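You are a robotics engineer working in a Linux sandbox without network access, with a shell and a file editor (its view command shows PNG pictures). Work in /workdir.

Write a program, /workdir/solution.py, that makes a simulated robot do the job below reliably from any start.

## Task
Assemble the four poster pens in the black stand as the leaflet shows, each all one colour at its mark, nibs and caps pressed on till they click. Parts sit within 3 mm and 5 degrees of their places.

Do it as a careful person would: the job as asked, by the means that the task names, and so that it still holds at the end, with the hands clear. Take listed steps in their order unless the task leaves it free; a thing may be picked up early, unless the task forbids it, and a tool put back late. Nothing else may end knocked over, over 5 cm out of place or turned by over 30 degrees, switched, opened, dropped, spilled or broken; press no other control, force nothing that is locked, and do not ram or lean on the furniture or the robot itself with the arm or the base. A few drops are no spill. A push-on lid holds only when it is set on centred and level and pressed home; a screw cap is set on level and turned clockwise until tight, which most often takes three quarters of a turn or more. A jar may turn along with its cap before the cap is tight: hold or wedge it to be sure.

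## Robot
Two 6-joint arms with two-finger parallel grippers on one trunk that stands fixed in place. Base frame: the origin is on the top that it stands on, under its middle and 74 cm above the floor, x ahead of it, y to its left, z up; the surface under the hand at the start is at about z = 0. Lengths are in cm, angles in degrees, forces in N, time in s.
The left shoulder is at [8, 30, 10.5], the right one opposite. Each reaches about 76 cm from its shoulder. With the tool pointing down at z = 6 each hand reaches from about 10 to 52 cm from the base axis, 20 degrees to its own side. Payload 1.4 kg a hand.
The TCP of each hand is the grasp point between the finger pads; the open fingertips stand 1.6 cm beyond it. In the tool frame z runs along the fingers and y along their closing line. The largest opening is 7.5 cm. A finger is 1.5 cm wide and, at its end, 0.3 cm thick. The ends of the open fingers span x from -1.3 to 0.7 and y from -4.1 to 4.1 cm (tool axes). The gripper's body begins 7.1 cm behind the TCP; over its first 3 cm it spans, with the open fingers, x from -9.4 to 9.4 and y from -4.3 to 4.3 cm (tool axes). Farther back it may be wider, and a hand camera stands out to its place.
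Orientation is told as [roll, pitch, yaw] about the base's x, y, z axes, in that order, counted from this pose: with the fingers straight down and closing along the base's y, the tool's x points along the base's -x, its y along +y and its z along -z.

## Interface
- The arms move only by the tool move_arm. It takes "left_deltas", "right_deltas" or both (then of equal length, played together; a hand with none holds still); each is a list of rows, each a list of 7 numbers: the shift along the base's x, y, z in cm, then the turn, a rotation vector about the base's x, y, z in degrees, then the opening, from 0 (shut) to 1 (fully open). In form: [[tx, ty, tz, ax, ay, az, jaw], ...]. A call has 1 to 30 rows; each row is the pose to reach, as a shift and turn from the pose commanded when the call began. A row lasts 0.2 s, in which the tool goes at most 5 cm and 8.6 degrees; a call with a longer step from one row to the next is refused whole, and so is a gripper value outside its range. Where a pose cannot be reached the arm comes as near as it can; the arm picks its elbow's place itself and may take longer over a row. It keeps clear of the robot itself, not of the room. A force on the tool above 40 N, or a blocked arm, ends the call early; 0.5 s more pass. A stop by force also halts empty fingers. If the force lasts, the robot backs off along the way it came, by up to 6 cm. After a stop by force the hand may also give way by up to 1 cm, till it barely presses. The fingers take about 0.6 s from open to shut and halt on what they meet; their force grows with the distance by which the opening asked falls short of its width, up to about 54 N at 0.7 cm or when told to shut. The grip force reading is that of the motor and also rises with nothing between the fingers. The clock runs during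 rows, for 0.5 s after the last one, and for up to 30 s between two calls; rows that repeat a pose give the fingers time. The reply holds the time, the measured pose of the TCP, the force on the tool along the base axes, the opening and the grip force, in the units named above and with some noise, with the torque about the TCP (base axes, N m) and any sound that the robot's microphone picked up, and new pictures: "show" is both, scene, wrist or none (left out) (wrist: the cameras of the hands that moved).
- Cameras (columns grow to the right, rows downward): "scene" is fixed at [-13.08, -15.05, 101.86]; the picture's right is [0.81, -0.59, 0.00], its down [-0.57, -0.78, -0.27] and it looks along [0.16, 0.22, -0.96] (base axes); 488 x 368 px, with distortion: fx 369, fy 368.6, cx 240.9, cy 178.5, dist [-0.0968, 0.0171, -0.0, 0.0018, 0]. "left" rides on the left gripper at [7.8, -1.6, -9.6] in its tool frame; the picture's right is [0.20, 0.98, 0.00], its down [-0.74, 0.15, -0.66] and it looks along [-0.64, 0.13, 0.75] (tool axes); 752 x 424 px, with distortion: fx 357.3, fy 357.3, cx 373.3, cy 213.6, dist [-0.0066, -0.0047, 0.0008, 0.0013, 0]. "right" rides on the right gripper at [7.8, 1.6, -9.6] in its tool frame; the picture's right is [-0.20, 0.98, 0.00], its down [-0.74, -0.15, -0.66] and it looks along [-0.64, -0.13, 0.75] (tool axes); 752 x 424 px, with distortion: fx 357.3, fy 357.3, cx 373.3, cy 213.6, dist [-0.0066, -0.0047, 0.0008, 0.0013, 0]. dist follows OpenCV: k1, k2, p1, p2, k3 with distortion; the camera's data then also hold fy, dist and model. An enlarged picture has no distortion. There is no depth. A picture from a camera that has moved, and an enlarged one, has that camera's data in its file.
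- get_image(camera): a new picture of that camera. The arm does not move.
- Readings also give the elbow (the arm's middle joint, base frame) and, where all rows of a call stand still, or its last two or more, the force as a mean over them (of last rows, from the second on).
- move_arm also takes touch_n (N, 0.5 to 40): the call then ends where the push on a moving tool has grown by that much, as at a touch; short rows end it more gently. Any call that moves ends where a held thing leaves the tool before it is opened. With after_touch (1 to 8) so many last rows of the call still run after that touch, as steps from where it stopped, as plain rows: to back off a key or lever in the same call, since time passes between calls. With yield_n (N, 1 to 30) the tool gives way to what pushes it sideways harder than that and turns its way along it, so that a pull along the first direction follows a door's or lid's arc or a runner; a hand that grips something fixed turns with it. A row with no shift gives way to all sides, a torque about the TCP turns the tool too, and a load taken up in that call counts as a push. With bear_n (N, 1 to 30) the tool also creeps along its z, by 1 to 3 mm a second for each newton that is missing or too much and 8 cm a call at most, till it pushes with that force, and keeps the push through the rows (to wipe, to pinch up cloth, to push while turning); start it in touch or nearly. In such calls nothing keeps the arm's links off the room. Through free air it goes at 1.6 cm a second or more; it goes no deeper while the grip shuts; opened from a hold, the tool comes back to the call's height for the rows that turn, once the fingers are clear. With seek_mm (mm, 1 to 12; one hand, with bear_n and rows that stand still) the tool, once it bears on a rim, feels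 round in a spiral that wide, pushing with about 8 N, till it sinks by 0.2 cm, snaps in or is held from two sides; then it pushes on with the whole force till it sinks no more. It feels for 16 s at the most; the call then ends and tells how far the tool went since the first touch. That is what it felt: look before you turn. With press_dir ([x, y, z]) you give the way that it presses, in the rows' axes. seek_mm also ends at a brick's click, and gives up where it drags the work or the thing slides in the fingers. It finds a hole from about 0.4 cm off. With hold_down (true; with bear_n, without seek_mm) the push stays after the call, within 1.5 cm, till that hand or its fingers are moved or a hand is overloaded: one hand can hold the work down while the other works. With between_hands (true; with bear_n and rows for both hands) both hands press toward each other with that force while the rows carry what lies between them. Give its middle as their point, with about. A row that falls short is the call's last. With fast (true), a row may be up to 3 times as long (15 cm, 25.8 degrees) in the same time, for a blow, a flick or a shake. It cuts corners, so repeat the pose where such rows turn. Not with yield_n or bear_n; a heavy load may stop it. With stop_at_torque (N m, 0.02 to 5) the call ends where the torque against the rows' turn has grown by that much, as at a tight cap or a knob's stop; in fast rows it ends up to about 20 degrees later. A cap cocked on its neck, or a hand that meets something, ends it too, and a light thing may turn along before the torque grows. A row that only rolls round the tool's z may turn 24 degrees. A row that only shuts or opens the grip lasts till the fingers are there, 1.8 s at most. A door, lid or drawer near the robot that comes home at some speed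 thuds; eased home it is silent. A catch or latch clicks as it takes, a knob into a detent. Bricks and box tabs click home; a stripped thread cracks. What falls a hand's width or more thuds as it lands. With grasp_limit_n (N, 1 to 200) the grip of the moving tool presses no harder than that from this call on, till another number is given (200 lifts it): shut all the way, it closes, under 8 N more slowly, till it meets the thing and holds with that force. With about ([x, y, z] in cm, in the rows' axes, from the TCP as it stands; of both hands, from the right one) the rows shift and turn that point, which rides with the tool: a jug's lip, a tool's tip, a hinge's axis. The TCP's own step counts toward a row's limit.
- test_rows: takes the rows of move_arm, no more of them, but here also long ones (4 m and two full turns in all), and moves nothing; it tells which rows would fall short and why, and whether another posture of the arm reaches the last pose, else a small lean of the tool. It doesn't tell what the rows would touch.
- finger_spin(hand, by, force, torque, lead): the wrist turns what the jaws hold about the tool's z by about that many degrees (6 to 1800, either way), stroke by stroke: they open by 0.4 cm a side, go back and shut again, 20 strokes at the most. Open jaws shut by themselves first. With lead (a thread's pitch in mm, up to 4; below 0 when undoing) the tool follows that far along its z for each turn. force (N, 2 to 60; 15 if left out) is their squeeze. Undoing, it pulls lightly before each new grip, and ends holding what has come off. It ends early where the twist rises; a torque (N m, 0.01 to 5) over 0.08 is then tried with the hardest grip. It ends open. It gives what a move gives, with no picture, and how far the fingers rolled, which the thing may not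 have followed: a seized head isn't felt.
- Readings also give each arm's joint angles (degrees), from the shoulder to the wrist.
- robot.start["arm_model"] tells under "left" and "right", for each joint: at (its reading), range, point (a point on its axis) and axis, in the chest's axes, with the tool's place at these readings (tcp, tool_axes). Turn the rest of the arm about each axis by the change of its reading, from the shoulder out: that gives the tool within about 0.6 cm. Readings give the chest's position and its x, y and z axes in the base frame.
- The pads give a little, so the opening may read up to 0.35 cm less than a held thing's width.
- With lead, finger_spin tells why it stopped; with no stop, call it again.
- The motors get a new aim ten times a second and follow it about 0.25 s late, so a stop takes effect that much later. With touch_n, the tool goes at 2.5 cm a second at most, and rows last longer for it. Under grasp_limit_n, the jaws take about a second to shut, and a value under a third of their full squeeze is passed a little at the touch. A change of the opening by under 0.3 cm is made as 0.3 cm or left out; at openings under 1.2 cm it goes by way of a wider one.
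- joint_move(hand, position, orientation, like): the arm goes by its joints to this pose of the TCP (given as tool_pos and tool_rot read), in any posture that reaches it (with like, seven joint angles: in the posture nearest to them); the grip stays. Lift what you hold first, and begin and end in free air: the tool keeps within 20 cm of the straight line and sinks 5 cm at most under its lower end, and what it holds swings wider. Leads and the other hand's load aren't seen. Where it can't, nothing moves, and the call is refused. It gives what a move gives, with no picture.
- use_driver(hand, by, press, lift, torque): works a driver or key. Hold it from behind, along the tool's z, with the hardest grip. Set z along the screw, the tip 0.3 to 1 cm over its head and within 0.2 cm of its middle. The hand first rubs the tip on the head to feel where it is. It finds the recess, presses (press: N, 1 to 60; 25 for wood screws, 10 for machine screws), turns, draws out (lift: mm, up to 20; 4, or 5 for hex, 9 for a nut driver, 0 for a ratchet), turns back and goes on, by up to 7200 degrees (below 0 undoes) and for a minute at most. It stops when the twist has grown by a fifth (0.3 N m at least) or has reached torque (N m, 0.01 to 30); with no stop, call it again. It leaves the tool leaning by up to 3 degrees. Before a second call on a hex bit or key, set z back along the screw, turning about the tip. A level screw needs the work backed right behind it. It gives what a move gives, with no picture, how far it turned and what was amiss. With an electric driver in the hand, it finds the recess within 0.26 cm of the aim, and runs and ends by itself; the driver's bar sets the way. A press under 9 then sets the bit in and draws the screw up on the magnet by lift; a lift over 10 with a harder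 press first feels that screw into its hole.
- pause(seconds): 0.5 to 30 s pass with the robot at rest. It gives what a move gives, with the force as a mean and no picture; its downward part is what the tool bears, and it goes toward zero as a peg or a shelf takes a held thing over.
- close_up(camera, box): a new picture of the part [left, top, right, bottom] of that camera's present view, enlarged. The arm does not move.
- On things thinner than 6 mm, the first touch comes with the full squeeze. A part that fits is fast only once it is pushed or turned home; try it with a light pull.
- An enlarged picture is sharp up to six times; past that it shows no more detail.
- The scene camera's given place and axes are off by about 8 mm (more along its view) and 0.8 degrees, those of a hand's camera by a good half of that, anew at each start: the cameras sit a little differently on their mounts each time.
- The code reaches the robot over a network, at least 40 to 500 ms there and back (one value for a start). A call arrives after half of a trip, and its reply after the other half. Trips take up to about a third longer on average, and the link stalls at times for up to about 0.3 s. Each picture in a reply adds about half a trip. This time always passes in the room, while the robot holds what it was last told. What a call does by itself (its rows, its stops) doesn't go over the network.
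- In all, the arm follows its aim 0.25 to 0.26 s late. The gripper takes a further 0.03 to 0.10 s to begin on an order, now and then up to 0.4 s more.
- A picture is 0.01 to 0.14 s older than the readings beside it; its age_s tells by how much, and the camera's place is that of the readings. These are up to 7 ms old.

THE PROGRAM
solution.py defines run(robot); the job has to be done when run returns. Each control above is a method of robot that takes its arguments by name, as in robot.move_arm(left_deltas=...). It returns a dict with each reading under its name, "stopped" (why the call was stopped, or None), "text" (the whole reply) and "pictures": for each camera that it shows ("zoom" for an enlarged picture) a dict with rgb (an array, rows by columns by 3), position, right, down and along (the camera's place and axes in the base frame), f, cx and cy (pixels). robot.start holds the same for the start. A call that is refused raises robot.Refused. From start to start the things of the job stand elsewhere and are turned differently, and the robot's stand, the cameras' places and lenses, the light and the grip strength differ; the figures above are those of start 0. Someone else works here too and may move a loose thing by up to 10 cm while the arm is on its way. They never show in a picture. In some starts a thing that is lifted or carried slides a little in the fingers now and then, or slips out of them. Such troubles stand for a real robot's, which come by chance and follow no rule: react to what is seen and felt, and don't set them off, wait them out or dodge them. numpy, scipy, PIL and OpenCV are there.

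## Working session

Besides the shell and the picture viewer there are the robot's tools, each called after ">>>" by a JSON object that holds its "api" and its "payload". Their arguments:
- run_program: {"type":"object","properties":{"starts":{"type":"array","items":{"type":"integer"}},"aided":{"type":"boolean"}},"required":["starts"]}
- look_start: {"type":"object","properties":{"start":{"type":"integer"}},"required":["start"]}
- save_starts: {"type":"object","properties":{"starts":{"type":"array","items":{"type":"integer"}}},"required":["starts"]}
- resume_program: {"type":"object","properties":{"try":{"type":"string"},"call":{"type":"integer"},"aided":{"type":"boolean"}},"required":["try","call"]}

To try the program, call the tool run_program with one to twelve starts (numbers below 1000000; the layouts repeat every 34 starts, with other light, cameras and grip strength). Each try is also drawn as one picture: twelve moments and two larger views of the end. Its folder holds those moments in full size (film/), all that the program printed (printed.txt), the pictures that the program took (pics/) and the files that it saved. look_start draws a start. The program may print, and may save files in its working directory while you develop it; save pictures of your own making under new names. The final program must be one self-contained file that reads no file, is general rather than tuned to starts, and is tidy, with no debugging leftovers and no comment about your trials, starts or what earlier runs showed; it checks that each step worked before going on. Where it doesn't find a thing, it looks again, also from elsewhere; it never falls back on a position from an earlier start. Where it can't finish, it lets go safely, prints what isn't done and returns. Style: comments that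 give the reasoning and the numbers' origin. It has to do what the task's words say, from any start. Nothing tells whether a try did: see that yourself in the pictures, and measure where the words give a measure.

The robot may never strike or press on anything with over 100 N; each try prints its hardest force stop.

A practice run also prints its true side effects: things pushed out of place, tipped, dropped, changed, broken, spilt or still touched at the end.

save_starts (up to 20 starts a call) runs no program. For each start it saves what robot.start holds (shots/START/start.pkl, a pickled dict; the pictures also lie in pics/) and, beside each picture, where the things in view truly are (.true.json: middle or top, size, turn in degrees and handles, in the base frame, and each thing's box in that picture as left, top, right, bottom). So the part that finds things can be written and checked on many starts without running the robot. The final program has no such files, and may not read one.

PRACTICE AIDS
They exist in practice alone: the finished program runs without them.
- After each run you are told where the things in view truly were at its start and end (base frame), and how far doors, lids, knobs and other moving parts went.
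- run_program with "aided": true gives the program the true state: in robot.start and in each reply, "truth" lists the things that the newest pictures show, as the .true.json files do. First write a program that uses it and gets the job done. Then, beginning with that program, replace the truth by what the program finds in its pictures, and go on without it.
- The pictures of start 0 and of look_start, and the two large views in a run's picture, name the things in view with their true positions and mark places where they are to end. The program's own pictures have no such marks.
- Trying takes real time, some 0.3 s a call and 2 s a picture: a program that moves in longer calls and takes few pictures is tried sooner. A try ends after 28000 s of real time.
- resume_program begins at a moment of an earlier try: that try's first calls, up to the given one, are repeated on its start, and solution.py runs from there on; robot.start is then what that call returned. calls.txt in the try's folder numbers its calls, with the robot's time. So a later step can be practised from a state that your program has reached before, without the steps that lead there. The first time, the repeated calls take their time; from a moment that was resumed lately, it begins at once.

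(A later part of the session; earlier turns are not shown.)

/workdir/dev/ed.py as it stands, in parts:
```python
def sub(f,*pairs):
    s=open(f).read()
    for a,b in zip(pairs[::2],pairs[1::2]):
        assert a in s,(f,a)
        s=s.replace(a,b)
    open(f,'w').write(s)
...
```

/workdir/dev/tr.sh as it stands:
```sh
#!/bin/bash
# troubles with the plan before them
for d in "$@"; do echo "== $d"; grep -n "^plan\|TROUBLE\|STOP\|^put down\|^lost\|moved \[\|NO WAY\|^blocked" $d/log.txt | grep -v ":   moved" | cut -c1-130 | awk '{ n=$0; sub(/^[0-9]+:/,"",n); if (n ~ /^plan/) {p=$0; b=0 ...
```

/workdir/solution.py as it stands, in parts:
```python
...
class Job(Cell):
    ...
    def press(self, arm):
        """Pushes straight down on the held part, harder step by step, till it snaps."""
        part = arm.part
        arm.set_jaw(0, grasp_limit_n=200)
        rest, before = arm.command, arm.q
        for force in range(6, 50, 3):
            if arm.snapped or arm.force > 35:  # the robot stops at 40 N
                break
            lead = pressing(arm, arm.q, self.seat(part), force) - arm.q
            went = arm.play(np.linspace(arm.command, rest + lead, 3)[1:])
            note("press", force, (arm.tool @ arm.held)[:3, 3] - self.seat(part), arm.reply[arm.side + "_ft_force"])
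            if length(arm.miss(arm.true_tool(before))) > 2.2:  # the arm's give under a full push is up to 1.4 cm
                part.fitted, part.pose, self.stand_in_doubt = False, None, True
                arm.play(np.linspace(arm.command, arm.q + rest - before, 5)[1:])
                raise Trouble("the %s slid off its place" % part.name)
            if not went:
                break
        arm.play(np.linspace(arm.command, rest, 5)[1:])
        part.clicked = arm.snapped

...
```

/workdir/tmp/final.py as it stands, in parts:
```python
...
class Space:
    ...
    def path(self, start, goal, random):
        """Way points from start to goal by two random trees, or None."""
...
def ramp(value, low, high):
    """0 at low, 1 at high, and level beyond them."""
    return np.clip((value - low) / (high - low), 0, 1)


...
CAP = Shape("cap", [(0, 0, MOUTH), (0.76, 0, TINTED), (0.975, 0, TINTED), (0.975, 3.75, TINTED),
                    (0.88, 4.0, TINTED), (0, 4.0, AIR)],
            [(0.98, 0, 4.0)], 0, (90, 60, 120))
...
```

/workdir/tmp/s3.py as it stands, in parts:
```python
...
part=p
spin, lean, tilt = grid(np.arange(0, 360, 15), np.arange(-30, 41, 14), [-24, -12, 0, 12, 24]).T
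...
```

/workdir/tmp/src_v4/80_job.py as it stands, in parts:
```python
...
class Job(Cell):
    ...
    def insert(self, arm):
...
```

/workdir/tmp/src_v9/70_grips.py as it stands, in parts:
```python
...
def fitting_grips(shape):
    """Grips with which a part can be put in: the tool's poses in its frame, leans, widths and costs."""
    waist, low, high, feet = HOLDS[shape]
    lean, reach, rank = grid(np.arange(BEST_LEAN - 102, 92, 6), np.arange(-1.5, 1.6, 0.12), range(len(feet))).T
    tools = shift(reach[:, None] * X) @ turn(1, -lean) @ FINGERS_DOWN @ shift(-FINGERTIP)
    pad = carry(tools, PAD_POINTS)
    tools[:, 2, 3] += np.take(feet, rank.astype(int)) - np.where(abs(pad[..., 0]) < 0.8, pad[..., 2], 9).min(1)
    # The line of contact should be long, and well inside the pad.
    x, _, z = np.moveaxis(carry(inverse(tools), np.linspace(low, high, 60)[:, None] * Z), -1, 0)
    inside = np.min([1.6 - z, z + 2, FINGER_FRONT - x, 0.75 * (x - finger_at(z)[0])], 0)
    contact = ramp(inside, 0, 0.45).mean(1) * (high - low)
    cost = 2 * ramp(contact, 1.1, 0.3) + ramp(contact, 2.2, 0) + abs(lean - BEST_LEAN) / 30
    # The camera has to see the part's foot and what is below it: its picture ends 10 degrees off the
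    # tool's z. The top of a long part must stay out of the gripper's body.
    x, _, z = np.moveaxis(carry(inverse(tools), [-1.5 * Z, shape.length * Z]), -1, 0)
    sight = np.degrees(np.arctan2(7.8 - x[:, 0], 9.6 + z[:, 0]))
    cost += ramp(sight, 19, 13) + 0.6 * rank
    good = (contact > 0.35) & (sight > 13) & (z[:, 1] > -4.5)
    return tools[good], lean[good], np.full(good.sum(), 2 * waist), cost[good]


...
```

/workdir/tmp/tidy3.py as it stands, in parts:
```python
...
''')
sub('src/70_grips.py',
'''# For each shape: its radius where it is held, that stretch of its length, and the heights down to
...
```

>>> {"api": "run_program", "payload": {"starts": [213,217,218,219,220,221,222,223]}}

```text
start 213: the program ran to its end; ended at 1772 s after 925 calls; force stops 0; side effects: none; picture: runs/040_start213/film.png
truly, at the start (base frame, cm): iron pen stand middle [17.7, 47.2, 1.9], turned 3.0 degrees; red pen barrel middle [21.6, 63.0, 5.2], turned -90.0 degrees; red ink core middle [16.4, 68.0, 4.6], turned -90.0 degrees; yellow pen barrel middle [21.6, 73.0, 5.2], turned -90.0 degrees; yellow ink core middle [16.4, 58.0, 4.6], turned -90.0 degrees; green pen barrel middle [21.6, 58.0, 5.2], turned -90.0 degrees; green ink core middle [16.4, 73.0, 4.6], turned -90.0 degrees; blue pen barrel middle [21.6, 68.0, 5.2], turned -90.0 degrees; blue ink core middle [16.4, 63.0, 4.6], turned -90.0 degrees; red pen cap middle [23.6, 27.7, 2.4], turned 143.0 degrees; yellow pen nib middle [13.0, 22.3, 1.3], turned 172.0 degrees; yellow pen cap middle [23.5, 16.2, 2.4], turned 137.0 degrees; green pen nib middle [17.5, 29.3, 0.7], turned -4.0 degrees; green pen cap middle [25.7, 5.8, 1.0], turned 88.0 degrees; blue pen cap middle [20.6,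 22.8, 2.4], turned -37.0 degrees; teal t-shirt middle [43.3, -18.0, 3.0], its own corners (two of the hem, then the upper outer ends) [[35.6, -15.9, 0.2], [42.2, -20.9, 0.5], [42.1, -26.6, 0.1], [37.8, -9.1, 0.1]], the middle of its top edge [53.2, -20.5, 0.9], 18% lying open
truly, at the end (base frame, cm): iron pen stand middle [17.7, 47.2, 1.9], turned 3.0 degrees; red pen barrel middle [10.2, 47.3, 5.6], turned -22.0 degrees; yellow pen barrel middle [15.2, 47.5, 5.6], turned -86.0 degrees; green pen barrel middle [20.2, 47.7, 5.6], turned -11.0 degrees; blue pen barrel middle [25.2, 47.9, 5.6], turned -102.0 degrees; red pen nib middle [10.2, 47.3, 11.5], turned 7.0 degrees; red pen cap middle [10.2, 47.3, 12.5], turned -127.0 degrees; yellow pen nib middle [15.2, 47.5, 11.5], turned -150.0 degrees; yellow pen cap middle [15.2, 47.5, 12.5], turned -109.0 degrees; green pen nib middle [20.2, 47.7, 11.5], turned -145.0 degrees; green pen cap middle [20.2, 47.7, 12.5], turned 77.0 degrees; blue pen nib middle [25.2, 48.0, 11.5], turned 118.0 degrees; blue pen cap middle [25.2, 48.0, 12.5], turned -109.0 degrees; barrel rack middle [19.0, 65.4, 1.2], turned -90.0 degrees; pen set leaflet middle [42.4, 47.0, 13.3], turned -99.0 degrees
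All four pens are assembled.
troubles 5 blocked 0 cpu 415 MB 352

start 217: the program ran to its end; ended at 1539 s after 837 calls; force stops 0; side effects: none; picture: runs/040_start217/film.png
truly, at the start (base frame, cm): iron pen stand middle [16.9, 13.1, 1.9], turned 35.0 degrees; red pen barrel middle [21.7, 33.3, 5.2], turned -91.0 degrees; red ink core middle [16.6, 38.4, 4.6], turned -91.0 degrees; yellow pen barrel middle [21.9, 43.3, 5.2], turned -91.0 degrees; yellow ink core middle [16.4, 28.4, 4.6], turned -91.0 degrees; green pen barrel middle [21.6, 28.3, 5.2], turned -91.0 degrees; green ink core middle [16.7, 43.4, 4.6], turned -91.0 degrees; blue pen barrel middle [21.8, 38.3, 5.2], turned -91.0 degrees; blue ink core middle [16.5, 33.4, 4.6], turned -91.0 degrees; red pen nib middle [19.2, -23.6, 0.7], turned -159.0 degrees; red pen cap middle [25.1, -4.8, 1.0], turned 3.0 degrees; yellow pen nib middle [16.4, -9.0, 2.7], turned -90.0 degrees; yellow pen cap middle [21.6, -14.0, 3.4], turned -90.0 degrees; green pen nib middle [12.4, -4.4, 0.7], turned -154.0 degrees; green pen cap middle [21.6, -19.0, 3.4], turned -90.0 degrees; blue pen nib middle [16.4, -14.0, 2.7], turned -90.0 degrees
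truly, at the end (base frame, cm): iron pen stand middle [16.9, 13.1, 1.9], turned 35.0 degrees; red pen barrel middle [10.5, 9.2, 5.6], turned 160.0 degrees; yellow pen barrel middle [14.6, 12.0, 5.6], turned -155.0 degrees; green pen barrel middle [18.8, 14.8, 5.6], turned -159.0 degrees; blue pen barrel middle [22.8, 17.7, 5.6], turned -141.0 degrees; red pen nib middle [10.5, 9.2, 11.5], turned -61.0 degrees; red pen cap middle [10.5, 9.2, 12.5], turned -67.0 degrees; yellow pen nib middle [14.6, 12.0, 11.5], turned -151.0 degrees; yellow pen cap middle [14.6, 12.0, 12.5], turned -16.0 degrees; green pen nib middle [18.8, 14.8, 11.5], turned -82.0 degrees; green pen cap middle [18.8, 14.8, 12.5], turned -33.0 degrees; blue pen nib middle [22.8, 17.7, 11.5], turned -22.0 degrees; blue pen cap middle [22.8, 17.7, 12.5], turned -152.0 degrees; barrel rack middle [19.1, 35.8, 1.2], turned -91.0 degrees
All four pens are assembled.
troubles 0 blocked 1 cpu 328 MB 352

start 218: the program ran to its end; ended at 1683 s after 903 calls; force stops 0; side effects: none; picture: runs/040_start218/film.png
truly, at the start (base frame, cm): iron pen stand middle [18.0, 12.8, 1.9], turned 45.0 degrees; red pen barrel middle [21.7, 33.2, 5.2], turned -89.0 degrees; red ink core middle [16.4, 38.2, 4.6], turned -89.0 degrees; yellow pen barrel middle [21.6, 43.2, 5.2], turned -89.0 degrees; yellow ink core middle [16.5, 28.2, 4.6], turned -89.0 degrees; green pen barrel middle [21.7, 28.2, 5.2], turned -89.0 degrees; green ink core middle [16.4, 43.2, 4.6], turned -89.0 degrees; blue pen barrel middle [21.6, 38.2, 5.2], turned -89.0 degrees; blue ink core middle [16.5, 33.2, 4.6], turned -89.0 degrees; red pen cap middle [24.8, -4.1, 1.9], turned -6.0 degrees; yellow pen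 nib middle [12.3, -11.2, 0.7], turned 74.0 degrees; yellow pen cap middle [21.6, -14.0, 3.4], turned -90.0 degrees; green pen nib middle [16.4, -4.0, 2.7], turned -90.0 degrees; blue pen nib middle [16.4, -14.0, 2.7], turned -90.0 degrees; blue pen cap middle [21.6, -9.0, 3.4], turned -90.0 degrees; pen set leaflet middle [43.2, 21.8, 13.3], turned -101.0 degrees
truly, at the end (base frame, cm): iron pen stand middle [18.0, 12.8, 1.9], turned 45.0 degrees; red pen barrel middle [12.4, 7.7, 5.6], turned 158.0 degrees; yellow pen barrel middle [15.9, 11.3, 5.6], turned -157.0 degrees; green pen barrel middle [19.5, 14.9, 5.6], turned -148.0 degrees; blue pen barrel middle [23.0, 18.4, 5.6], turned -172.0 degrees; red pen nib middle [12.4, 7.7, 11.5], turned -167.0 degrees; red pen cap middle [12.4, 7.7, 12.5], turned -82.0 degrees; yellow pen nib middle [15.9, 11.3, 11.5], turned -113.0 degrees; yellow pen cap middle [15.9, 11.3, 12.5], turned -28.0 degrees; green pen nib middle [19.5, 14.9, 11.5], turned -157.0 degrees; green pen cap middle [19.5, 14.9, 12.5], turned -12.0 degrees; blue pen nib middle [23.0, 18.4, 11.5], turned -16.0 degrees; blue pen cap middle [23.0, 18.4, 12.5], turned -111.0 degrees; barrel rack middle [19.0, 35.7, 1.2], turned -89.0 degrees
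All four pens are assembled.
troubles 2 blocked 2 cpu 346 MB 352

start 219: the program ran to its end; ended at 1717 s after 872 calls; force stops 0; side effects: none; picture: runs/040_start219/film.png
truly, at the start (base frame, cm): iron pen stand middle [17.1, 17.4, 1.9], turned -167.0 degrees; red ink core middle [16.3, 38.0, 4.6], turned -88.0 degrees; yellow pen barrel middle [21.3, 43.2, 5.2], turned -88.0 degrees; green ink core middle [16.1, 43.0, 4.6], turned -88.0 degrees; blue pen barrel middle [21.5, 38.2, 5.2], turned -88.0 degrees; red pen nib middle [11.9, -18.4, 0.7], turned 178.0 degrees; red pen cap middle [23.0, 1.8, 1.0], turned 52.0 degrees; yellow pen nib middle [11.1, -7.6, 0.7], turned -154.0 degrees; yellow pen cap middle [21.6, -14.0, 3.4], turned -90.0 degrees; green pen nib middle [16.4, -4.0, 2.7], turned -90.0 degrees; green pen cap middle [25.4, -21.4, 1.0], turned -10.0 degrees; blue pen nib middle [12.3, -14.9, 0.7], turned -61.0 degrees; blue pen cap middle [27.0, -13.0, 1.0], turned 141.0 degrees; barrel rack middle [19.0, 35.6, 1.2], turned -88.0 degrees; teal t-shirt middle [43.3, -48.0, 3.0], its own corners (two of the hem, then the upper outer ends) [[35.6, -45.9, 0.2], [42.2, -50.9, 0.5], [42.1, -56.6, 0.1], [37.8, -39.1, 0.1]], the middle of its top edge [53.2, -50.5, 0.9], 18% lying open; pen set leaflet middle [42.6, 5.5, 13.3], turned -92.0 degrees
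truly, at the end (base frame, cm): iron pen stand middle [17.1, 17.4, 1.9], turned -167.0 degrees; red pen barrel middle [24.5, 18.7, 5.6], turned -154.0 degrees; yellow pen barrel middle [19.6, 17.6, 5.6], turned -131.0 degrees; green pen barrel middle [14.7, 16.5, 5.6], turned -155.0 degrees; blue pen barrel middle [9.9, 15.3, 5.6], turned -151.0 degrees; red pen nib middle [24.5, 18.7, 11.5], turned -111.0 degrees; red pen cap middle [24.5, 18.7, 12.5], turned 134.0 degrees; yellow pen nib middle [19.6, 17.6, 11.5], turned 88.0 degrees; yellow pen cap middle [19.6, 17.6, 12.5], turned 20.0 degrees; green pen nib middle [14.7, 16.5, 11.5], turned -148.0 degrees; green pen cap middle [14.7, 16.5, 12.5], turned -22.0 degrees; blue pen nib middle [9.9, 15.3, 11.5], turned -88.0 degrees; blue pen cap middle [9.9, 15.3, 12.5], turned 110.0 degrees; barrel rack middle [19.0, 35.6, 1.2], turned -88.0 degrees
All four pens are assembled.
troubles 0 blocked 1 cpu 362 MB 352

start 220: the program ran to its end; ended at 1491 s after 814 calls; force stops 0; side effects: none; picture: runs/040_start220/film.png
truly, at the start (base frame, cm): iron pen stand middle [23.5, 21.8, 1.9], turned -64.0 degrees; red pen barrel middle [21.6, 43.0, 5.2], turned -90.0 degrees; red ink core middle [16.4, 48.0, 4.6], turned -90.0 degrees; yellow pen barrel middle [21.6, 53.0, 5.2], turned -90.0 degrees; yellow ink core middle [16.4, 38.0, 4.6], turned -90.0 degrees; green pen barrel middle [21.6, 38.0, 5.2], turned -90.0 degrees; green ink core middle [16.4, 53.0, 4.6], turned -90.0 degrees; blue pen barrel middle [21.6, 48.0, 5.2], turned -90.0 degrees; blue ink core middle [16.4, 43.0, 4.6], turned -90.0 degrees; red pen nib middle [17.5, -8.4, 2.7], turned -90.0 degrees; red pen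 cap middle [24.4, 7.5, 2.4], turned -124.0 degrees; yellow pen nib middle [17.5, 1.6, 2.7], turned -90.0 degrees; yellow pen cap middle [33.9, -10.5, 1.0], turned 132.0 degrees; green pen nib middle [17.5, 6.6, 2.7], turned -90.0 degrees; green pen cap middle [25.8, -18.2, 1.0], turned -90.0 degrees; blue pen nib middle [13.2, -4.0, 0.7], turned 136.0 degrees
truly, at the end (base frame, cm): iron pen stand middle [23.5, 21.8, 1.9], turned -64.0 degrees; red pen barrel middle [20.5, 28.7, 5.6], turned -76.0 degrees; yellow pen barrel middle [22.8, 24.2, 5.6], turned -137.0 degrees; green pen barrel middle [25.0, 19.7, 5.6], turned -131.0 degrees; blue pen barrel middle [27.2, 15.2, 5.6], turned -139.0 degrees; red pen cap middle [20.5, 28.7, 12.5], turned 158.0 degrees; yellow pen cap middle [22.8, 24.2, 12.5], turned -120.0 degrees; green pen nib middle [25.0, 19.7, 11.5], turned -135.0 degrees; green pen cap middle [25.0, 19.7, 12.5], turned 46.0 degrees; blue pen nib middle [27.2, 15.2, 11.5], turned 56.0 degrees; blue pen cap middle [27.2, 15.2, 12.5], turned -120.0 degrees; barrel rack middle [19.0, 45.5, 1.2], turned -90.0 degrees
All four pens are assembled.
troubles 0 blocked 0 cpu 355 MB 352

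start 221: the program ran to its end; ended at 1438 s after 912 calls; force stops 0; side effects: none; picture: runs/040_start221/film.png
truly, at the start (base frame, cm): iron pen stand middle [15.5, 12.7, 1.9], turned -150.0 degrees; red ink core middle [16.4, 38.0, 4.6], turned -90.0 degrees; yellow pen barrel middle [21.6, 43.0, 5.2], turned -90.0 degrees; green pen barrel middle [21.6, 28.0, 5.2], turned -90.0 degrees; green ink core middle [16.4, 43.0, 4.6], turned -90.0 degrees; blue pen barrel middle [21.6, 38.0, 5.2], turned -90.0 degrees; red pen nib middle [12.3, -19.6, 0.7], turned -138.0 degrees; red pen cap middle [21.6, -4.0, 3.4], turned -90.0 degrees; yellow pen nib middle [16.4, -9.0, 2.7], turned -90.0 degrees; yellow pen cap middle [21.6, -14.0, 3.4], turned -90.0 degrees; green pen nib middle [16.4, -4.0, 2.7], turned -90.0 degrees; green pen cap middle [21.6, -19.0, 3.4], turned -90.0 degrees; blue pen nib middle [16.4, -14.0, 2.7], turned -90.0 degrees; blue pen cap middle [21.6, -9.0, 3.4], turned -90.0 degrees; barrel rack middle [19.0, 35.5, 1.2], turned -90.0 degrees; teal t-shirt middle [43.3, -48.0, 3.0], its own corners (two of the hem, then the upper outer ends) [[35.6, -45.9, 0.2], [42.2, -50.9, 0.5], [42.1, -56.6, 0.1], [37.8, -39.1, 0.1]], the middle of its top edge [53.2, -50.5, 0.9], 18% lying open
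truly, at the end (base frame, cm): iron pen stand middle [15.5, 12.7, 1.9], turned -150.0 degrees; red pen barrel middle [22.2, 16.0, 5.6], turned -156.0 degrees; yellow pen barrel middle [17.9, 13.6, 5.6], turned -130.0 degrees; green pen barrel middle [13.6, 11.1, 5.6], turned -165.0 degrees; blue pen barrel middle [9.2, 8.5, 5.6], turned 174.0 degrees; red pen nib middle [22.2, 16.0, 11.5], turned -64.0 degrees; red pen cap middle [22.2, 16.0, 12.5], turned -107.0 degrees; yellow pen nib middle [17.9, 13.6, 11.5], turned -133.0 degrees; yellow pen cap middle [17.9, 13.6, 12.5], turned -15.0 degrees; green pen nib middle [13.6, 11.1, 11.5], turned -152.0 degrees; green pen cap middle [13.6, 11.1, 12.5], turned 68.0 degrees; blue pen nib middle [9.2, 8.5, 11.5], turned -53.0 degrees; blue pen cap middle [9.2, 8.5, 12.5], turned -6.0 degrees; barrel rack middle [19.0, 35.5, 1.2], turned -90.0 degrees
All four pens are assembled.
troubles 1 blocked 16 cpu 296 MB 352

start 222: the program ran to its end; ended at 1727 s after 946 calls; force stops 0; side effects: none; picture: runs/040_start222/film.png
truly, at the start (base frame, cm): iron pen stand middle [16.0, 47.1, 1.9], turned -9.0 degrees; red pen barrel middle [22.1, 63.3, 5.2], turned -90.0 degrees; red ink core middle [16.9, 68.3, 4.6], turned -90.0 degrees; yellow pen barrel middle [22.1, 73.3, 5.2], turned -90.0 degrees; yellow ink core middle [16.9, 58.3, 4.6], turned -90.0 degrees; green ink core middle [16.9, 73.3, 4.6], turned -90.0 degrees; blue pen barrel middle [22.1, 68.3, 5.2], turned -90.0 degrees; blue ink core middle [16.9, 63.3, 4.6], turned -90.0 degrees; red pen nib middle [16.4, 11.0, 2.7], turned -90.0 degrees; red pen cap middle [20.9, 29.8, 1.0], turned 85.0 degrees; yellow pen cap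 middle [33.2, 16.5, 1.0], turned 173.0 degrees; green pen nib middle [16.4, 26.0, 2.7], turned -90.0 degrees; green pen cap middle [21.6, 11.0, 3.4], turned -90.0 degrees; blue pen nib middle [16.4, 16.0, 2.7], turned -90.0 degrees; blue pen cap middle [18.4, 19.6, 2.4], turned -62.0 degrees; teal t-shirt middle [43.3, -18.0, 3.0], its own corners (two of the hem, then the upper outer ends) [[35.6, -15.9, 0.2], [42.2, -20.9, 0.5], [42.1, -26.6, 0.1], [37.8, -9.1, 0.1]], the middle of its top edge [53.2, -20.5, 0.9], 18% lying open
truly, at the end (base frame, cm): iron pen stand middle [16.0, 47.1, 1.9], turned -9.0 degrees; red pen barrel middle [8.6, 48.8, 5.6], turned -25.0 degrees; green pen barrel middle [18.5, 47.1, 5.6], turned -27.0 degrees; blue pen barrel middle [23.5, 46.4, 5.6], turned -61.0 degrees; red pen cap middle [8.6, 48.8, 12.5], turned -108.0 degrees; yellow pen cap middle [13.6, 48.0, 12.5], turned 83.0 degrees; green pen nib middle [18.5, 47.1, 11.5], turned -62.0 degrees; green pen cap middle [18.5, 47.1, 12.5], turned -29.0 degrees; blue pen nib middle [23.5, 46.4, 11.5], turned 90.0 degrees; blue pen cap middle [23.5, 46.4, 12.5], turned -46.0 degrees; barrel rack middle [19.5, 65.8, 1.2], turned -90.0 degrees; pen set leaflet middle [40.1, 42.5, 13.3], turned -90.0 degrees
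All four pens are assembled.
troubles 1 blocked 5 cpu 401 MB 352

start 223: the program ran to its end; ended at 1389 s after 832 calls; force stops 0; side effects: none; picture: runs/040_start223/film.png
truly, at the start (base frame, cm): iron pen stand middle [21.3, 13.0, 1.9], turned 26.0 degrees; red pen barrel middle [21.6, 33.0, 5.2], turned -90.0 degrees; red ink core middle [16.4, 38.0, 4.6], turned -90.0 degrees; yellow pen barrel middle [21.6, 43.0, 5.2], turned -90.0 degrees; yellow ink core middle [16.4, 28.0, 4.6], turned -90.0 degrees; green pen barrel middle [21.6, 28.0, 5.2], turned -90.0 degrees; blue pen barrel middle [21.6, 38.0, 5.2], turned -90.0 degrees; blue ink core middle [16.4, 33.0, 4.6], turned -90.0 degrees; red pen nib middle [16.4, -19.0, 2.7], turned -90.0 degrees; red pen cap middle [28.1, -3.1, 1.0], turned -17.0 degrees; yellow pen nib middle [16.4, -9.0, 2.7], turned -90.0 degrees; yellow pen cap middle [23.3, -13.3, 2.4], turned 147.0 degrees; green pen nib middle [11.4, -5.1, 0.7], turned -126.0 degrees; green pen cap middle [20.0, -20.3, 2.4], turned -156.0 degrees; blue pen nib middle [10.8, -15.2, 0.7], turned -159.0 degrees; blue pen cap middle [20.5, -7.7, 2.4], turned 83.0 degrees
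truly, at the end (base frame, cm): iron pen stand middle [21.3, 13.0, 1.9], turned 26.0 degrees; red pen barrel middle [14.4, 10.0, 5.6], turned -173.0 degrees; yellow pen barrel middle [18.9, 12.2, 5.6], turned -131.0 degrees; green pen barrel middle [23.4, 14.4, 5.6], turned -150.0 degrees; blue pen barrel middle [27.8, 16.7, 5.6], turned -138.0 degrees; red pen cap middle [14.4, 10.0, 12.5], turned 160.0 degrees; yellow pen cap middle [18.9, 12.2, 12.5], turned -40.0 degrees; green pen nib middle [23.4, 14.4, 11.5], turned 133.0 degrees; green pen cap middle [23.4, 14.4, 12.5], turned -85.0 degrees; blue pen nib middle [27.8, 16.7, 11.5], turned -91.0 degrees; blue pen cap middle [27.8, 16.7, 12.5], turned 131.0 degrees; barrel rack middle [19.0, 35.5, 1.2], turned -90.0 degrees
All four pens are assembled.
troubles 0 blocked 1 cpu 335 MB 352
```

```bash
cd /workdir; dev/tr.sh runs/040_start213 runs/040_start218 runs/040_start221 runs/040_start222 | cut -c1-220; grep -n "slid off" -B14 -A25 runs/040_start213/log.txt | cut -c1-180
```

```text
== runs/040_start213
419:plan yellow nib  left lean 55 open 1.76 cost 9.49 10.50
423:STOP ["left hand out of reach, approached as far as the arm can: row 1 (row 1: the arm would meet the robot's body; short by 0
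424:TROUBLE the left arm was stopped 
427:plan green nib rough left lean 90 open 4.65 cost 5.87 5.87
428:TROUBLE there is no grip for the green nib 
436:plan blue nib rough left lean -110 open 3.10 cost 2.70 2.70
440:STOP ["left hand out of reach, approached as far as the arm can: row 1 (row 1: the arm would meet the robot's body; short by 0
441:TROUBLE the left arm was stopped 
444:plan yellow nib rough left lean 80 open 1.76 cost 6.93 6.93
446:STOP ["left hand out of reach, approached as far as the arm can: row 30 (row 30: the arm would meet the robot's body; short by
448:STOP ["left hand out of reach, approached as far as the arm can: row 1 (row 1: the arm would meet the robot's body; short by 0
450:STOP ["left hand out of reach, approached as far as the arm can: row 1 (row 1: the arm would meet the robot's body; short by 0
451:TROUBLE the left arm found no free way 
453:STOP ["left hand out of reach, approached as far as the arm can: row 1 (row 1: the arm would meet the robot's body; short by 0
461:plan shove green nib left 6.82
464:STOP ["left hand out of reach, approached as far as the arm can: row 1 (row 1: the arm would meet the robot's body; short by 0
465:TROUBLE the left arm was stopped 
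532:plan yellow nib  left lean 73 open 2.66 cost 7.61 12.18
533:put down yellow nib [20.84 65.56  3.46] [-0.99  0.   -0.16] 8.53 0.6
610:plan green nib  left lean -59 open 2.66 cost 5.54 6.34
611:put down green nib [16.75 -1.49  1.06] [ 0.86  0.49 -0.16] 8.07 0.6
== runs/040_start218
379:plan red nib rough left lean -110 open 5.41 cost 7.64 7.64
380:TROUBLE there is no grip for the red nib 
396:plan yellow nib  None None
397:put down yellow nib [ 21.5  -32.33   1.06] [ 0.    0.99 -0.16] 7.65 0.6
452:plan shove red nib right 3.07
454:TROUBLE there is no grip for the red nib 
486:plan red nib  left lean 67 open 2.66 cost 4.36 6.00
487:put down red nib [18.03 37.65  3.46] [ 0.49 -0.86 -0.16] 8.15 0.6
618:plan red cap  right lean 91 open 3.25 cost 4.97 6.44
619:put down red cap [22.    2.46  0.98] [0.5  0.87 0.  ] 6.92 1.1
687:plan green cap  left lean -59 open 3.25 cost 6.15 9.01
688:put down green cap [ 20.5  -28.58   0.98] [ 0.5  -0.87  0.  ] 7.14 0.6
== runs/040_start221
189:plan blue barrel  left lean 13 open 3.10 cost 0.47 0.88 [ 1.02 -0.    8.4 ] BLOCKED3
189:plan blue barrel  left lean 13 open 3.10 cost 0.47 0.88
271:TROUBLE the blue barrel does not go in 
528:plan red nib  left lean -59 open 2.66 cost 7.58 8.86
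529:put down red nib [ 21.5  -28.58   1.06] [-0.   -0.99 -0.16] 7.2 0.6
== runs/040_start222
405:plan red nib  left lean 13 open 2.66 cost 2.65 3.22
411:STOP [] stopped in row 16 (left hand): the held thing left the tool; the commanded pose is now the measured one [ 82.53 -20.97
412:TROUBLE the left arm was stopped on its way 
413:lost red nib
512:plan yellow nib  left lean 67 open 2.66 cost 4.73 6.68
513:put down yellow nib [30.01  8.97  1.06] [-0.49 -0.86 -0.16] 7.99 0.6
613:plan red nib  left lean -65 open 2.66 cost 5.96 9.05
614:put down red nib [30.75  8.23  1.06] [-0.86 -0.49 -0.16] 8.99 0.6
715:plan red cap  left lean 61 open 3.25 cost 2.85 5.72
716:put down red cap [22.5   2.95  0.98] [-0.5  -0.87  0.  ] 7.33 0.6
784:plan yellow cap  left lean 55 open 3.25 cost 2.90 5.27
785:put down yellow cap [30.73  8.22  0.98] [-0.87 -0.5   0.  ] 6.56 0.6
```

```bash
cd /workdir && sed -n 186,300p runs/040_start221/log.txt | cut -c1-170
```

```text
anchor rack f1.00 n41 [-0.07 -0.    0.14  0.01  0.01  0.13]
inspect #20 blue barrel m0.92 f0.94 n202 [21.47 38.05  0.54] tilt 0.4
   rested [-0.04 -0.03  0.07]
plan blue barrel  left lean 13 open 3.10 cost 0.47 0.88 [ 1.02 -0.    8.4 ]
pick lean 13 open 3.10 cost 0.47
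   miss (14 -9 -1) (-1 -10 -8) (3 3 -10) (-4 0 6)
grip 1.74 25.5 [-0.07  0.01  0.15]
   miss (5 4 18) (5 -10 0) (11 8 14)
anchor stand f0.84 n166 [-0.08  0.08  0.07 -0.05  0.2  -0.12]
anchor stand f0.81 n274 [-0.    0.01 -0.    0.02 -0.02  0.01]
held #21 blue barrel m0.91 f0.94 n183 [9.28 8.41 5.65] tilt 0.8
   moved in hand [ 0.02  0.03 -0.05 -0.3   1.13  0.  ] off [ 0.12 -0.01  4.65]
   miss (14 -13 4) (-3 2 0) (-1 0 1)
anchor stand f0.83 n84 [ 0.02  0.02  0.02  0.01 -0.05  0.07]
held #22 blue barrel m0.89 f0.92 n182 [9.18 8.46 4.02] tilt 0.2
   moved in hand [-0.01  0.01  0.    0.05  0.    0.  ] off [0.02 0.04 3.02]
   miss (-6 -9 -9) (-2 -3 2) (-4 7 -12) (-4 10 -41) (-3 10 -40)
blocked
   miss (3 -12 -4) (8 8 -7) (0 8 -10)
anchor stand f0.83 n84 [-0.08 -0.01 -0.02  0.   -0.03  0.07]
held #23 blue barrel m0.92 f0.95 n182 [9.09 8.29 4.16] tilt 0.2
   moved in hand [ 0.01  0.01  0.    0.09 -0.02  0.  ] off [-0.07 -0.13  3.16]
   miss (4 -11 -1) (2 1 -4) (5 8 -15) (-2 5 -44) (2 8 -42)
blocked
   miss (0 4 -7) (0 5 -24) (1 -6 14)
anchor stand f0.77 n84 [ 0.03 -0.01 -0.01 -0.01 -0.01  0.05]
held #24 blue barrel m0.91 f0.93 n182 [9.23 8.44 3.92] tilt 0.4
   moved in hand [-0.02  0.01  0.    0.07  0.15 -0.  ] off [0.07 0.02 2.92]
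   miss (9 -4 0) (-1 2 -2) (-2 1 -14) (1 4 -41) (-2 2 -40)
blocked
   miss (-2 2 -12) (4 -1 -16) (0 7 1)
anchor stand f0.76 n84 [ 0.   -0.    0.02 -0.02 -0.02  0.03]
held #25 blue barrel m0.90 f0.92 n182 [9.2  8.48 4.03] tilt 0.1
   moved in hand [ 0.    0.01  0.    0.05 -0.03  0.  ] off [0.04 0.06 3.03]
   miss (-2 -6 -6) (0 13 -4) (-4 12 -11) (-1 12 -39) (-3 13 -38)
blocked
   miss (-6 -1 -1) (-8 8 -39) (1 -1 -3)
anchor stand f0.82 n83 [ 0.05 -0.   -0.    0.02  0.04 -0.14]
held #26 blue barrel m0.91 f0.93 n182 [9.09 8.36 4.09] tilt 0.2
   moved in hand [-0.01  0.01  0.    0.05  0.06 -0.  ] off [-0.07 -0.06  3.09]
   miss (-5 3 -4) (-1 -6 -1) (-10 -5 -14) (-9 -2 -42) (-2 0 -38)
blocked
   miss (-1 5 -19) (2 -3 -7) (4 -2 -7)
anchor stand f0.82 n84 [-0.05  0.02  0.01 -0.01 -0.02  0.02]
held #27 blue barrel m0.91 f0.94 n182 [9.24 8.4  4.11] tilt 0.2
   moved in hand [ 0.   -0.   -0.   -0.01  0.   -0.  ] off [ 0.08 -0.02  3.11]
   miss (0 -12 -4) (8 5 3) (4 5 -12) (5 5 -41) (1 9 -40)
blocked
   miss (6 8 -17) (-3 9 -13) (3 6 -2)
anchor stand f0.79 n76 [ 0.02  0.03  0.    0.03  0.03 -0.06]
held #28 blue barrel m0.91 f0.93 n182 [9.01 8.58 4.08] tilt 0.1
   moved in hand [-0.04  0.    0.01  0.04  0.24 -0.  ] off [-0.15  0.16  3.08]
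   miss (5 -7 -2) (0 1 -14) (-5 2 -41) (-4 6 -40)
blocked
   miss (-3 4 -21) (8 0 -10) (3 5 11)
anchor stand f0.81 n81 [-0.06 -0.04 -0.03 -0.01 -0.04  0.1 ]
held #29 blue barrel m0.93 f0.96 n182 [9.04 8.16 3.96] tilt 0.7
   moved in hand [-0.07 -0.    0.   -0.01  0.6  -0.  ] off [-0.12 -0.26  2.96]
   miss (-2 3 12) (-1 -5 -6) (5 -5 -14) (1 -4 -42) (-4 -5 -40)
blocked
   miss (4 4 -2) (2 10 -18) (2 -4 1)
anchor stand f0.77 n86 [ 0.01 -0.01  0.01 -0.02 -0.03  0.06]
held #30 blue barrel m0.92 f0.95 n182 [9.33 8.63 4.03] tilt 0.1
   moved in hand [-0.01 -0.    0.01 -0.03  0.05 -0.  ] off [0.17 0.21 3.03]
   miss (-1 9 -3) (3 9 -12) (-2 8 -40) (-2 10 -39)
blocked
   miss (11 -1 3) (-4 13 -24) (2 -10 0)
anchor stand f0.77 n78 [ 0.06  0.01  0.03  0.    0.05 -0.15]
held #31 blue barrel m0.90 f0.92 n182 [8.96 8.56 4.03] tilt 0.2
   moved in hand [-0.01  0.01 -0.    0.06  0.14  0.  ] off [-0.21  0.14  3.03]
   miss (-4 9 -6) (-4 8 -11) (-11 7 -40) (-1 8 -38)
blocked
   miss (3 -5 3) (1 2 -33) (-13 1 -11)
anchor stand f0.80 n86 [-0.09  0.02 -0.03 -0.   -0.04  0.21]
held #32 blue barrel m0.93 f0.96 n182 [9.38 8.21 4.19] tilt 0.1
   moved in hand [ 0.   -0.01  0.   -0.05 -0.   -0.  ] off [ 0.22 -0.21  3.19]
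   miss (4 10 1) (8 10 -13) (2 9 -42) (-3 8 -38)
blocked
   miss (5 6 -13) (2 -2 3) (1 -4 -7)
anchor stand f0.76 n83 [ 0.05 -0.02  0.01 -0.02  0.   -0.06]
held #33 blue barrel m0.90 f0.92 n182 [9.19 8.75 4.11] tilt 0.2
   moved in hand [-0. -0.  0. -0. -0. -0.] off [0.03 0.33 3.11]
   miss (-4 -4 0) (-7 7 -14) (-5 8 -42) (3 7 -41)
blocked
   miss (-6 5 -7)
TROUBLE the blue barrel does not go in 
   miss (5 -7 -12)
anchor stand f0.83 n160 [-0.1   0.1   0.08 -0.02  0.12 -0.03]
anchor stand f0.80 n270 [-0.01  0.01 -0.01  0.02 -0.    0.01]
held #34 blue barrel m0.94 f0.96 n178 [9.17 8.43 5.71] tilt 0.2
   moved in hand [-0.01 -0.   -0.   -0.    0.11 -0.  ] off [0.01 0.01 4.71]
   miss (8 -18 16) (3 4 1) (-5 1 -8)
anchor stand f0.77 n86 [-0.03  0.01 -0.01 -0.02 -0.01  0.05]
held #35 blue barrel m0.90 f0.92 n182 [9.18 8.42 4.15] tilt 0.3
   moved in hand [0.   0.01 0.   0.02 0.01 0.  ] off [ 0.02 -0.    3.15]
   miss (-1 8 -4) (-4 -3 -2) (1 2 -14) (1 3 -43) (-1 6 -41)
blocked
   miss (0 10 -1) (12 12 -29) (5 -18 -3)
anchor stand f0.79 n78 [ 0.   -0.02  0.   -0.   -0.07  0.14]
held #36 blue barrel m0.90 f0.92 n183 [9.1  8.64 4.07] tilt 0.5
   moved in hand [-0.04 -0.    0.    0.    0.3  -0.  ] off [-0.06  0.22  3.07]
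   miss (-1 6 -1) (-1 -6 -2) (-5 2 -2) (0 2 -7) (3 1 -3) (-5 5 6) (3 -3 -11)
in [ 0.  0. -0.] [-0.01 -0.05  0.21] -0.2 ahead 0.04
   miss (-3 -3 17) (-9 -4 -2)
anchor stand f0.75 n160 [-0.03 -0.01 -0.   -0.03  0.1  -0.05]
check #37 blue barrel m0.93 f0.94 n364 [9.25 8.36 1.08] tilt 0.3
   off [ 0.09 -0.06  0.08]
STAGE DONE barrel (262, 647.6)
plan red core  left lean 25 open 2.46 cost 1.44 1.66 [ 1.46 -0.    5.73]
anchor rack f0.80 n61 [-0.16  0.16  0.08  0.09  0.11  0.15]
inspect #38 red core m0.99 f1.00 n78 [16.18 37.92  0.64] tilt 0.2
   rested [ 0.03 -0.   -0.03]
plan red core  left lean 25 open 2.46 cost 2.42 2.64 [ 1.33 -0.    5.73]
pick lean 25 open 2.46 cost 2.42
   miss (11 12 -11) (4 14 2) (-5 -4 4) (0 7 3) (-5 -4 -10) (1 4 0)
```

```bash
cd /workdir && cat dev/mk.sh dev/full.py dev/final.py; python3 - <<'E'
import sys;sys.path.insert(0,'dev')
from ed import sub
sub('src/70_grips.py','''    cost += ramp(sight, 19, 13) + 0.6 * rank
''','''    cost += ramp(sight, 19, 13) + 0.6 * rank
    # At a lean of -39 a cap points at the camera: it hides the nib, and its outline does not tell its tilt.
    cost += 2.5 * ramp(abs(lean + 39), 16, 8) * (shape is CAP)
''')
E
```

```text
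#!/bin/bash
cd /workdir; cat src/*.py dev/common.py "$@" > solution.py; python3 -m py_compile solution.py
def run(robot):
    import time
    job=Job(robot)
    try: job.work();job.finish()
    except Exception: note(traceback.format_exc());print(LOG[-1][-300:])
    print('troubles',sum('TROUBLE' in l for l in LOG),'blocked',LOG.count('blocked'),'cpu %d'%time.process_time(),'MB',__import__('resource').getrusage(0).ru_maxrss>>10)
    dump(job)
import re,glob,ast,sys
src=''.join(open(f).read() for f in sorted(glob.glob('/workdir/src/*.py')))
out=''.join(l for l in src.splitlines(True) if not re.match(r'\s*note(_fit|_miss|_text)?\(',l))
tree=ast.parse(out)
open(sys.argv[1] if len(sys.argv)>1 else '/workdir/solution.py','w').write(out)
# unused names
loads={n.id for n in ast.walk(tree) if isinstance(n,ast.Name) and isinstance(n.ctx,ast.Load)}|{n.attr for n in ast.walk(tree) if isinstance(n,ast.Attribute) and isinstance(n.ctx,ast.Load)}
for n in ast.walk(tree):
    if isinstance(n,(ast.FunctionDef,ast.ClassDef)) and n.name not in loads and not n.name.startswith('__') and n.name!='run': print('unused def',n.name)
    if isinstance(n,ast.Attribute) and isinstance(n.ctx,ast.Store) and n.attr not in loads: print('unused attr',n.attr,n.lineno)
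    if isinstance(n,ast.FunctionDef):
        l={m.id for m in ast.walk(n) if isinstance(m,ast.Name) and isinstance(m.ctx,ast.Load)}
        s={m.id for m in ast.walk(n) if isinstance(m,ast.Name) and isinstance(m.ctx,ast.Store)}|{a.arg for a in n.args.args}
        for v in s-l-{'_','self'}: print('unused local',n.name,v)
for n in tree.body:
    if isinstance(n,ast.Assign):
        for m in ast.walk(n):
            if isinstance(m,ast.Name) and isinstance(m.ctx,ast.Store) and m.id not in loads: print('unused global',m.id)
    if isinstance(n,(ast.Import,ast.ImportFrom)):
        for a in n.names:
            if (a.asname or a.name) not in loads: print('unused import',a.name)
import builtins
defined=set(dir(builtins))|{n.id for n in ast.walk(tree) if isinstance(n,ast.Name) and isinstance(n.ctx,ast.Store)}|{n.name for n in ast.walk(tree) if isinstance(n,(ast.FunctionDef,ast.ClassDef,ast.ExceptHandler))}|{n.arg for n in ast.walk(tree) if isinstance(n,ast.arg)}|{a.asname or a.name for n in ast.walk(tree) if isinstance(n,(ast.Import,ast.ImportFrom)) for a in n.names}
print('undefined',{n.id for n in ast.walk(tree) if isinstance(n,ast.Name)}-defined)
L=out.splitlines();print(len(L),'lines; over 120:',sum(len(l)>120 for l in L),'over 130:',sum(len(l)>130 for l in L),'max',max(map(len,L)))
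```

```bash
cd /workdir && cat > tmp/slid.py <<'E'
FORCED=set()
def slid_limit(part):
    if part.colour in (1,2) and part.name not in FORCED:
        FORCED.add(part.name); return -1
    return 2.2
E
dev/mk.sh tmp/slid.py dev/full.py && sed -i 's/arm.true_tool(before))) > 2.2:/arm.true_tool(before))) > slid_limit(part):/' solution.py && grep -c slid_limit solution.py
```

```text
2
```

>>> {"api": "run_program", "payload": {"starts": [213,223,39,87]}}

```text
start 213: the program ran to its end; ended at 1713 s after 969 calls; force stops 0; side effects: none; picture: runs/041_start213/film.png
truly, at the start (base frame, cm): iron pen stand middle [17.7, 47.2, 1.9], turned 3.0 degrees; red pen barrel middle [21.6, 63.0, 5.2], turned -90.0 degrees; red ink core middle [16.4, 68.0, 4.6], turned -90.0 degrees; yellow pen barrel middle [21.6, 73.0, 5.2], turned -90.0 degrees; yellow ink core middle [16.4, 58.0, 4.6], turned -90.0 degrees; green pen barrel middle [21.6, 58.0, 5.2], turned -90.0 degrees; green ink core middle [16.4, 73.0, 4.6], turned -90.0 degrees; blue pen barrel middle [21.6, 68.0, 5.2], turned -90.0 degrees; blue ink core middle [16.4, 63.0, 4.6], turned -90.0 degrees; red pen cap middle [23.6, 27.7, 2.4], turned 143.0 degrees; yellow pen nib middle [13.0, 22.3, 1.3], turned 172.0 degrees; yellow pen cap middle [23.5, 16.2, 2.4], turned 137.0 degrees; green pen nib middle [17.5, 29.3, 0.7], turned -4.0 degrees; green pen cap middle [25.7, 5.8, 1.0], turned 88.0 degrees; blue pen cap middle [20.6, 22.8, 2.4], turned -37.0 degrees; teal t-shirt middle [43.3, -18.0, 3.0], its own corners (two of the hem, then the upper outer ends) [[35.6, -15.9, 0.2], [42.2, -20.9, 0.5], [42.1, -26.6, 0.1], [37.8, -9.1, 0.1]], the middle of its top edge [53.2,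 -20.5, 0.9], 18% lying open
truly, at the end (base frame, cm): iron pen stand middle [17.7, 47.2, 1.9], turned 3.0 degrees; red pen barrel middle [10.2, 47.3, 5.6], turned -24.0 degrees; yellow pen barrel middle [15.2, 47.4, 5.6], turned -80.0 degrees; green pen barrel middle [20.2, 47.7, 5.6], turned -65.0 degrees; blue pen barrel middle [25.2, 48.0, 5.6], turned -109.0 degrees; red pen nib middle [10.2, 47.3, 11.5], turned 8.0 degrees; red pen cap middle [10.2, 47.3, 12.5], turned -55.0 degrees; yellow pen nib middle [15.2, 47.4, 11.5], turned -85.0 degrees; yellow pen cap middle [15.2, 47.4, 12.5], turned -93.0 degrees; green pen nib middle [20.2, 47.7, 11.5], turned -66.0 degrees; green pen cap middle [20.2, 47.7, 12.5], turned 60.0 degrees; blue pen nib middle [25.2, 48.0, 11.5], turned 146.0 degrees; blue pen cap middle [25.2, 48.0, 12.5], turned -72.0 degrees; barrel rack middle [19.0, 65.5, 1.2], turned -90.0 degrees; pen set leaflet middle [42.4, 47.0, 13.3], turned -99.0 degrees
All four pens are assembled.
troubles 4 blocked 4 cpu 325 MB 352

start 223: the program ran to its end; ended at 1618 s after 1016 calls; force stops 0; side effects: none; picture: runs/041_start223/film.png
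truly, at the start (base frame, cm): iron pen stand middle [21.3, 13.0, 1.9], turned 26.0 degrees; red pen barrel middle [21.6, 33.0, 5.2], turned -90.0 degrees; red ink core middle [16.4, 38.0, 4.6], turned -90.0 degrees; yellow pen barrel middle [21.6, 43.0, 5.2], turned -90.0 degrees; yellow ink core middle [16.4, 28.0, 4.6], turned -90.0 degrees; green pen barrel middle [21.6, 28.0, 5.2], turned -90.0 degrees; blue pen barrel middle [21.6, 38.0, 5.2], turned -90.0 degrees; blue ink core middle [16.4, 33.0, 4.6], turned -90.0 degrees; red pen nib middle [16.4, -19.0, 2.7], turned -90.0 degrees; red pen cap middle [28.1, -3.1, 1.0], turned -17.0 degrees; yellow pen nib middle [16.4, -9.0, 2.7], turned -90.0 degrees; yellow pen cap middle [23.3, -13.3, 2.4], turned 147.0 degrees; green pen nib middle [11.4, -5.1, 0.7], turned -126.0 degrees; green pen cap middle [20.0, -20.3, 2.4], turned -156.0 degrees; blue pen nib middle [10.8, -15.2, 0.7], turned -159.0 degrees; blue pen cap middle [20.5, -7.7, 2.4], turned 83.0 degrees
truly, at the end (base frame, cm): iron pen stand middle [21.3, 13.0, 1.9], turned 26.0 degrees; red pen barrel middle [14.4, 10.0, 5.6], turned 178.0 degrees; yellow pen barrel middle [18.8, 12.3, 5.6], turned -143.0 degrees; green pen barrel middle [23.3, 14.5, 5.6], turned -162.0 degrees; blue pen barrel middle [27.9, 16.7, 5.6], turned -139.0 degrees; red pen cap middle [14.4, 10.0, 12.5], turned 156.0 degrees; yellow pen cap middle [18.8, 12.3, 12.5], turned -64.0 degrees; green pen cap middle [23.3, 14.5, 12.5], turned -77.0 degrees; blue pen nib middle [27.9, 16.7, 11.5], turned -99.0 degrees; blue pen cap middle [27.9, 16.7, 12.5], turned -84.0 degrees; barrel rack middle [19.0, 35.5, 1.2], turned -90.0 degrees
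All four pens are assembled.
troubles 5 blocked 5 cpu 340 MB 359

start 39: the program ran to its end; ended at 1495 s after 926 calls; force stops 0; side effects: none; picture: runs/041_start39/film.png
truly, at the start (base frame, cm): iron pen stand middle [17.9, 23.0, 1.9], turned -105.0 degrees; red pen barrel middle [21.6, 43.0, 5.2], turned -90.0 degrees; red ink core middle [16.4, 48.0, 4.6], turned -90.0 degrees; yellow pen barrel middle [21.6, 53.0, 5.2], turned -90.0 degrees; yellow ink core middle [16.4, 38.0, 4.6], turned -90.0 degrees; green pen barrel middle [21.6, 38.0, 5.2], turned -90.0 degrees; green ink core middle [16.4, 53.0, 4.6], turned -90.0 degrees; blue pen barrel middle [21.6, 48.0, 5.2], turned -90.0 degrees; blue ink core middle [16.4, 43.0, 4.6], turned -90.0 degrees; red pen cap middle [21.6, 6.0, 3.4], turned -90.0 degrees; yellow pen nib middle [16.4, 1.0, 2.7], turned -90.0 degrees; yellow pen cap middle [29.4, -6.4, 1.0], turned 166.0 degrees; green pen nib middle [16.4, 6.0, 2.7], turned -90.0 degrees; green pen cap middle [18.9, -13.7, 1.0], turned -96.0 degrees; blue pen nib middle [12.9, -3.8, 0.7], turned 135.0 degrees; blue pen cap middle [21.6, 1.0, 3.4], turned -90.0 degrees
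truly, at the end (base frame, cm): iron pen stand middle [17.9, 23.0, 1.9], turned -105.0 degrees; red pen barrel middle [20.3, 30.1, 5.6], turned -68.0 degrees; yellow pen barrel middle [19.0, 25.3, 5.6], turned -96.0 degrees; green pen barrel middle [17.7, 20.5, 5.6], turned 162.0 degrees; blue pen barrel middle [16.4, 15.6, 5.6], turned -118.0 degrees; red pen nib middle [20.3, 30.1, 11.5], turned -68.0 degrees; red pen cap middle [20.3, 30.1, 12.5], turned -64.0 degrees; yellow pen nib middle [19.0, 25.3, 11.5], turned -111.0 degrees; yellow pen cap middle [19.0, 25.3, 12.5], turned -88.0 degrees; green pen nib middle [17.7, 20.5, 11.5], turned -104.0 degrees; green pen cap middle [17.7, 20.5, 12.5], turned -55.0 degrees; blue pen nib middle [16.4, 15.6, 11.5], turned 175.0 degrees; blue pen cap middle [16.4, 15.6, 12.5], turned -126.0 degrees; barrel rack middle [19.0, 45.5, 1.2], turned -90.0 degrees
All four pens are assembled.
troubles 4 blocked 2 cpu 292 MB 352

start 87: the program ran to its end; ended at 1444 s after 901 calls; force stops 0; side effects: none; picture: runs/041_start87/film.png
truly, at the start (base frame, cm): iron pen stand middle [21.3, 13.0, 1.9], turned 26.0 degrees; red pen barrel middle [21.6, 33.0, 5.2], turned -90.0 degrees; red ink core middle [16.4, 38.0, 4.6], turned -90.0 degrees; yellow pen barrel middle [21.6, 43.0, 5.2], turned -90.0 degrees; yellow ink core middle [16.4, 28.0, 4.6], turned -90.0 degrees; green pen barrel middle [21.6, 28.0, 5.2], turned -90.0 degrees; green ink core middle [16.4, 43.0, 4.6], turned -90.0 degrees; blue pen barrel middle [21.6, 38.0, 5.2], turned -90.0 degrees; blue ink core middle [16.4, 33.0, 4.6], turned -90.0 degrees; red pen nib middle [16.4, -19.0, 2.7], turned -90.0 degrees; red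 pen cap middle [28.1, -3.1, 1.0], turned -17.0 degrees; yellow pen nib middle [16.4, -9.0, 2.7], turned -90.0 degrees; green pen nib middle [11.4, -5.1, 0.7], turned -126.0 degrees; green pen cap middle [20.0, -20.3, 2.4], turned -156.0 degrees; blue pen nib middle [10.8, -15.2, 0.7], turned -159.0 degrees; blue pen cap middle [20.5, -7.7, 2.4], turned 83.0 degrees
truly, at the end (base frame, cm): iron pen stand middle [21.3, 13.0, 1.9], turned 26.0 degrees; yellow pen barrel middle [18.9, 12.2, 5.6], turned -145.0 degrees; green pen barrel middle [23.4, 14.4, 5.6], turned -165.0 degrees; blue pen barrel middle [27.8, 16.6, 5.6], turned -136.0 degrees; yellow pen cap middle [18.9, 12.2, 12.5], turned -42.0 degrees; green pen cap middle [23.4, 14.4, 12.5], turned -60.0 degrees; blue pen nib middle [27.8, 16.6, 11.5], turned -90.0 degrees; blue pen cap middle [27.8, 16.6, 12.5], turned 130.0 degrees; barrel rack middle [19.0, 35.5, 1.2], turned -90.0 degrees
All four pens are assembled.
troubles 4 blocked 1 cpu 322 MB 352
```

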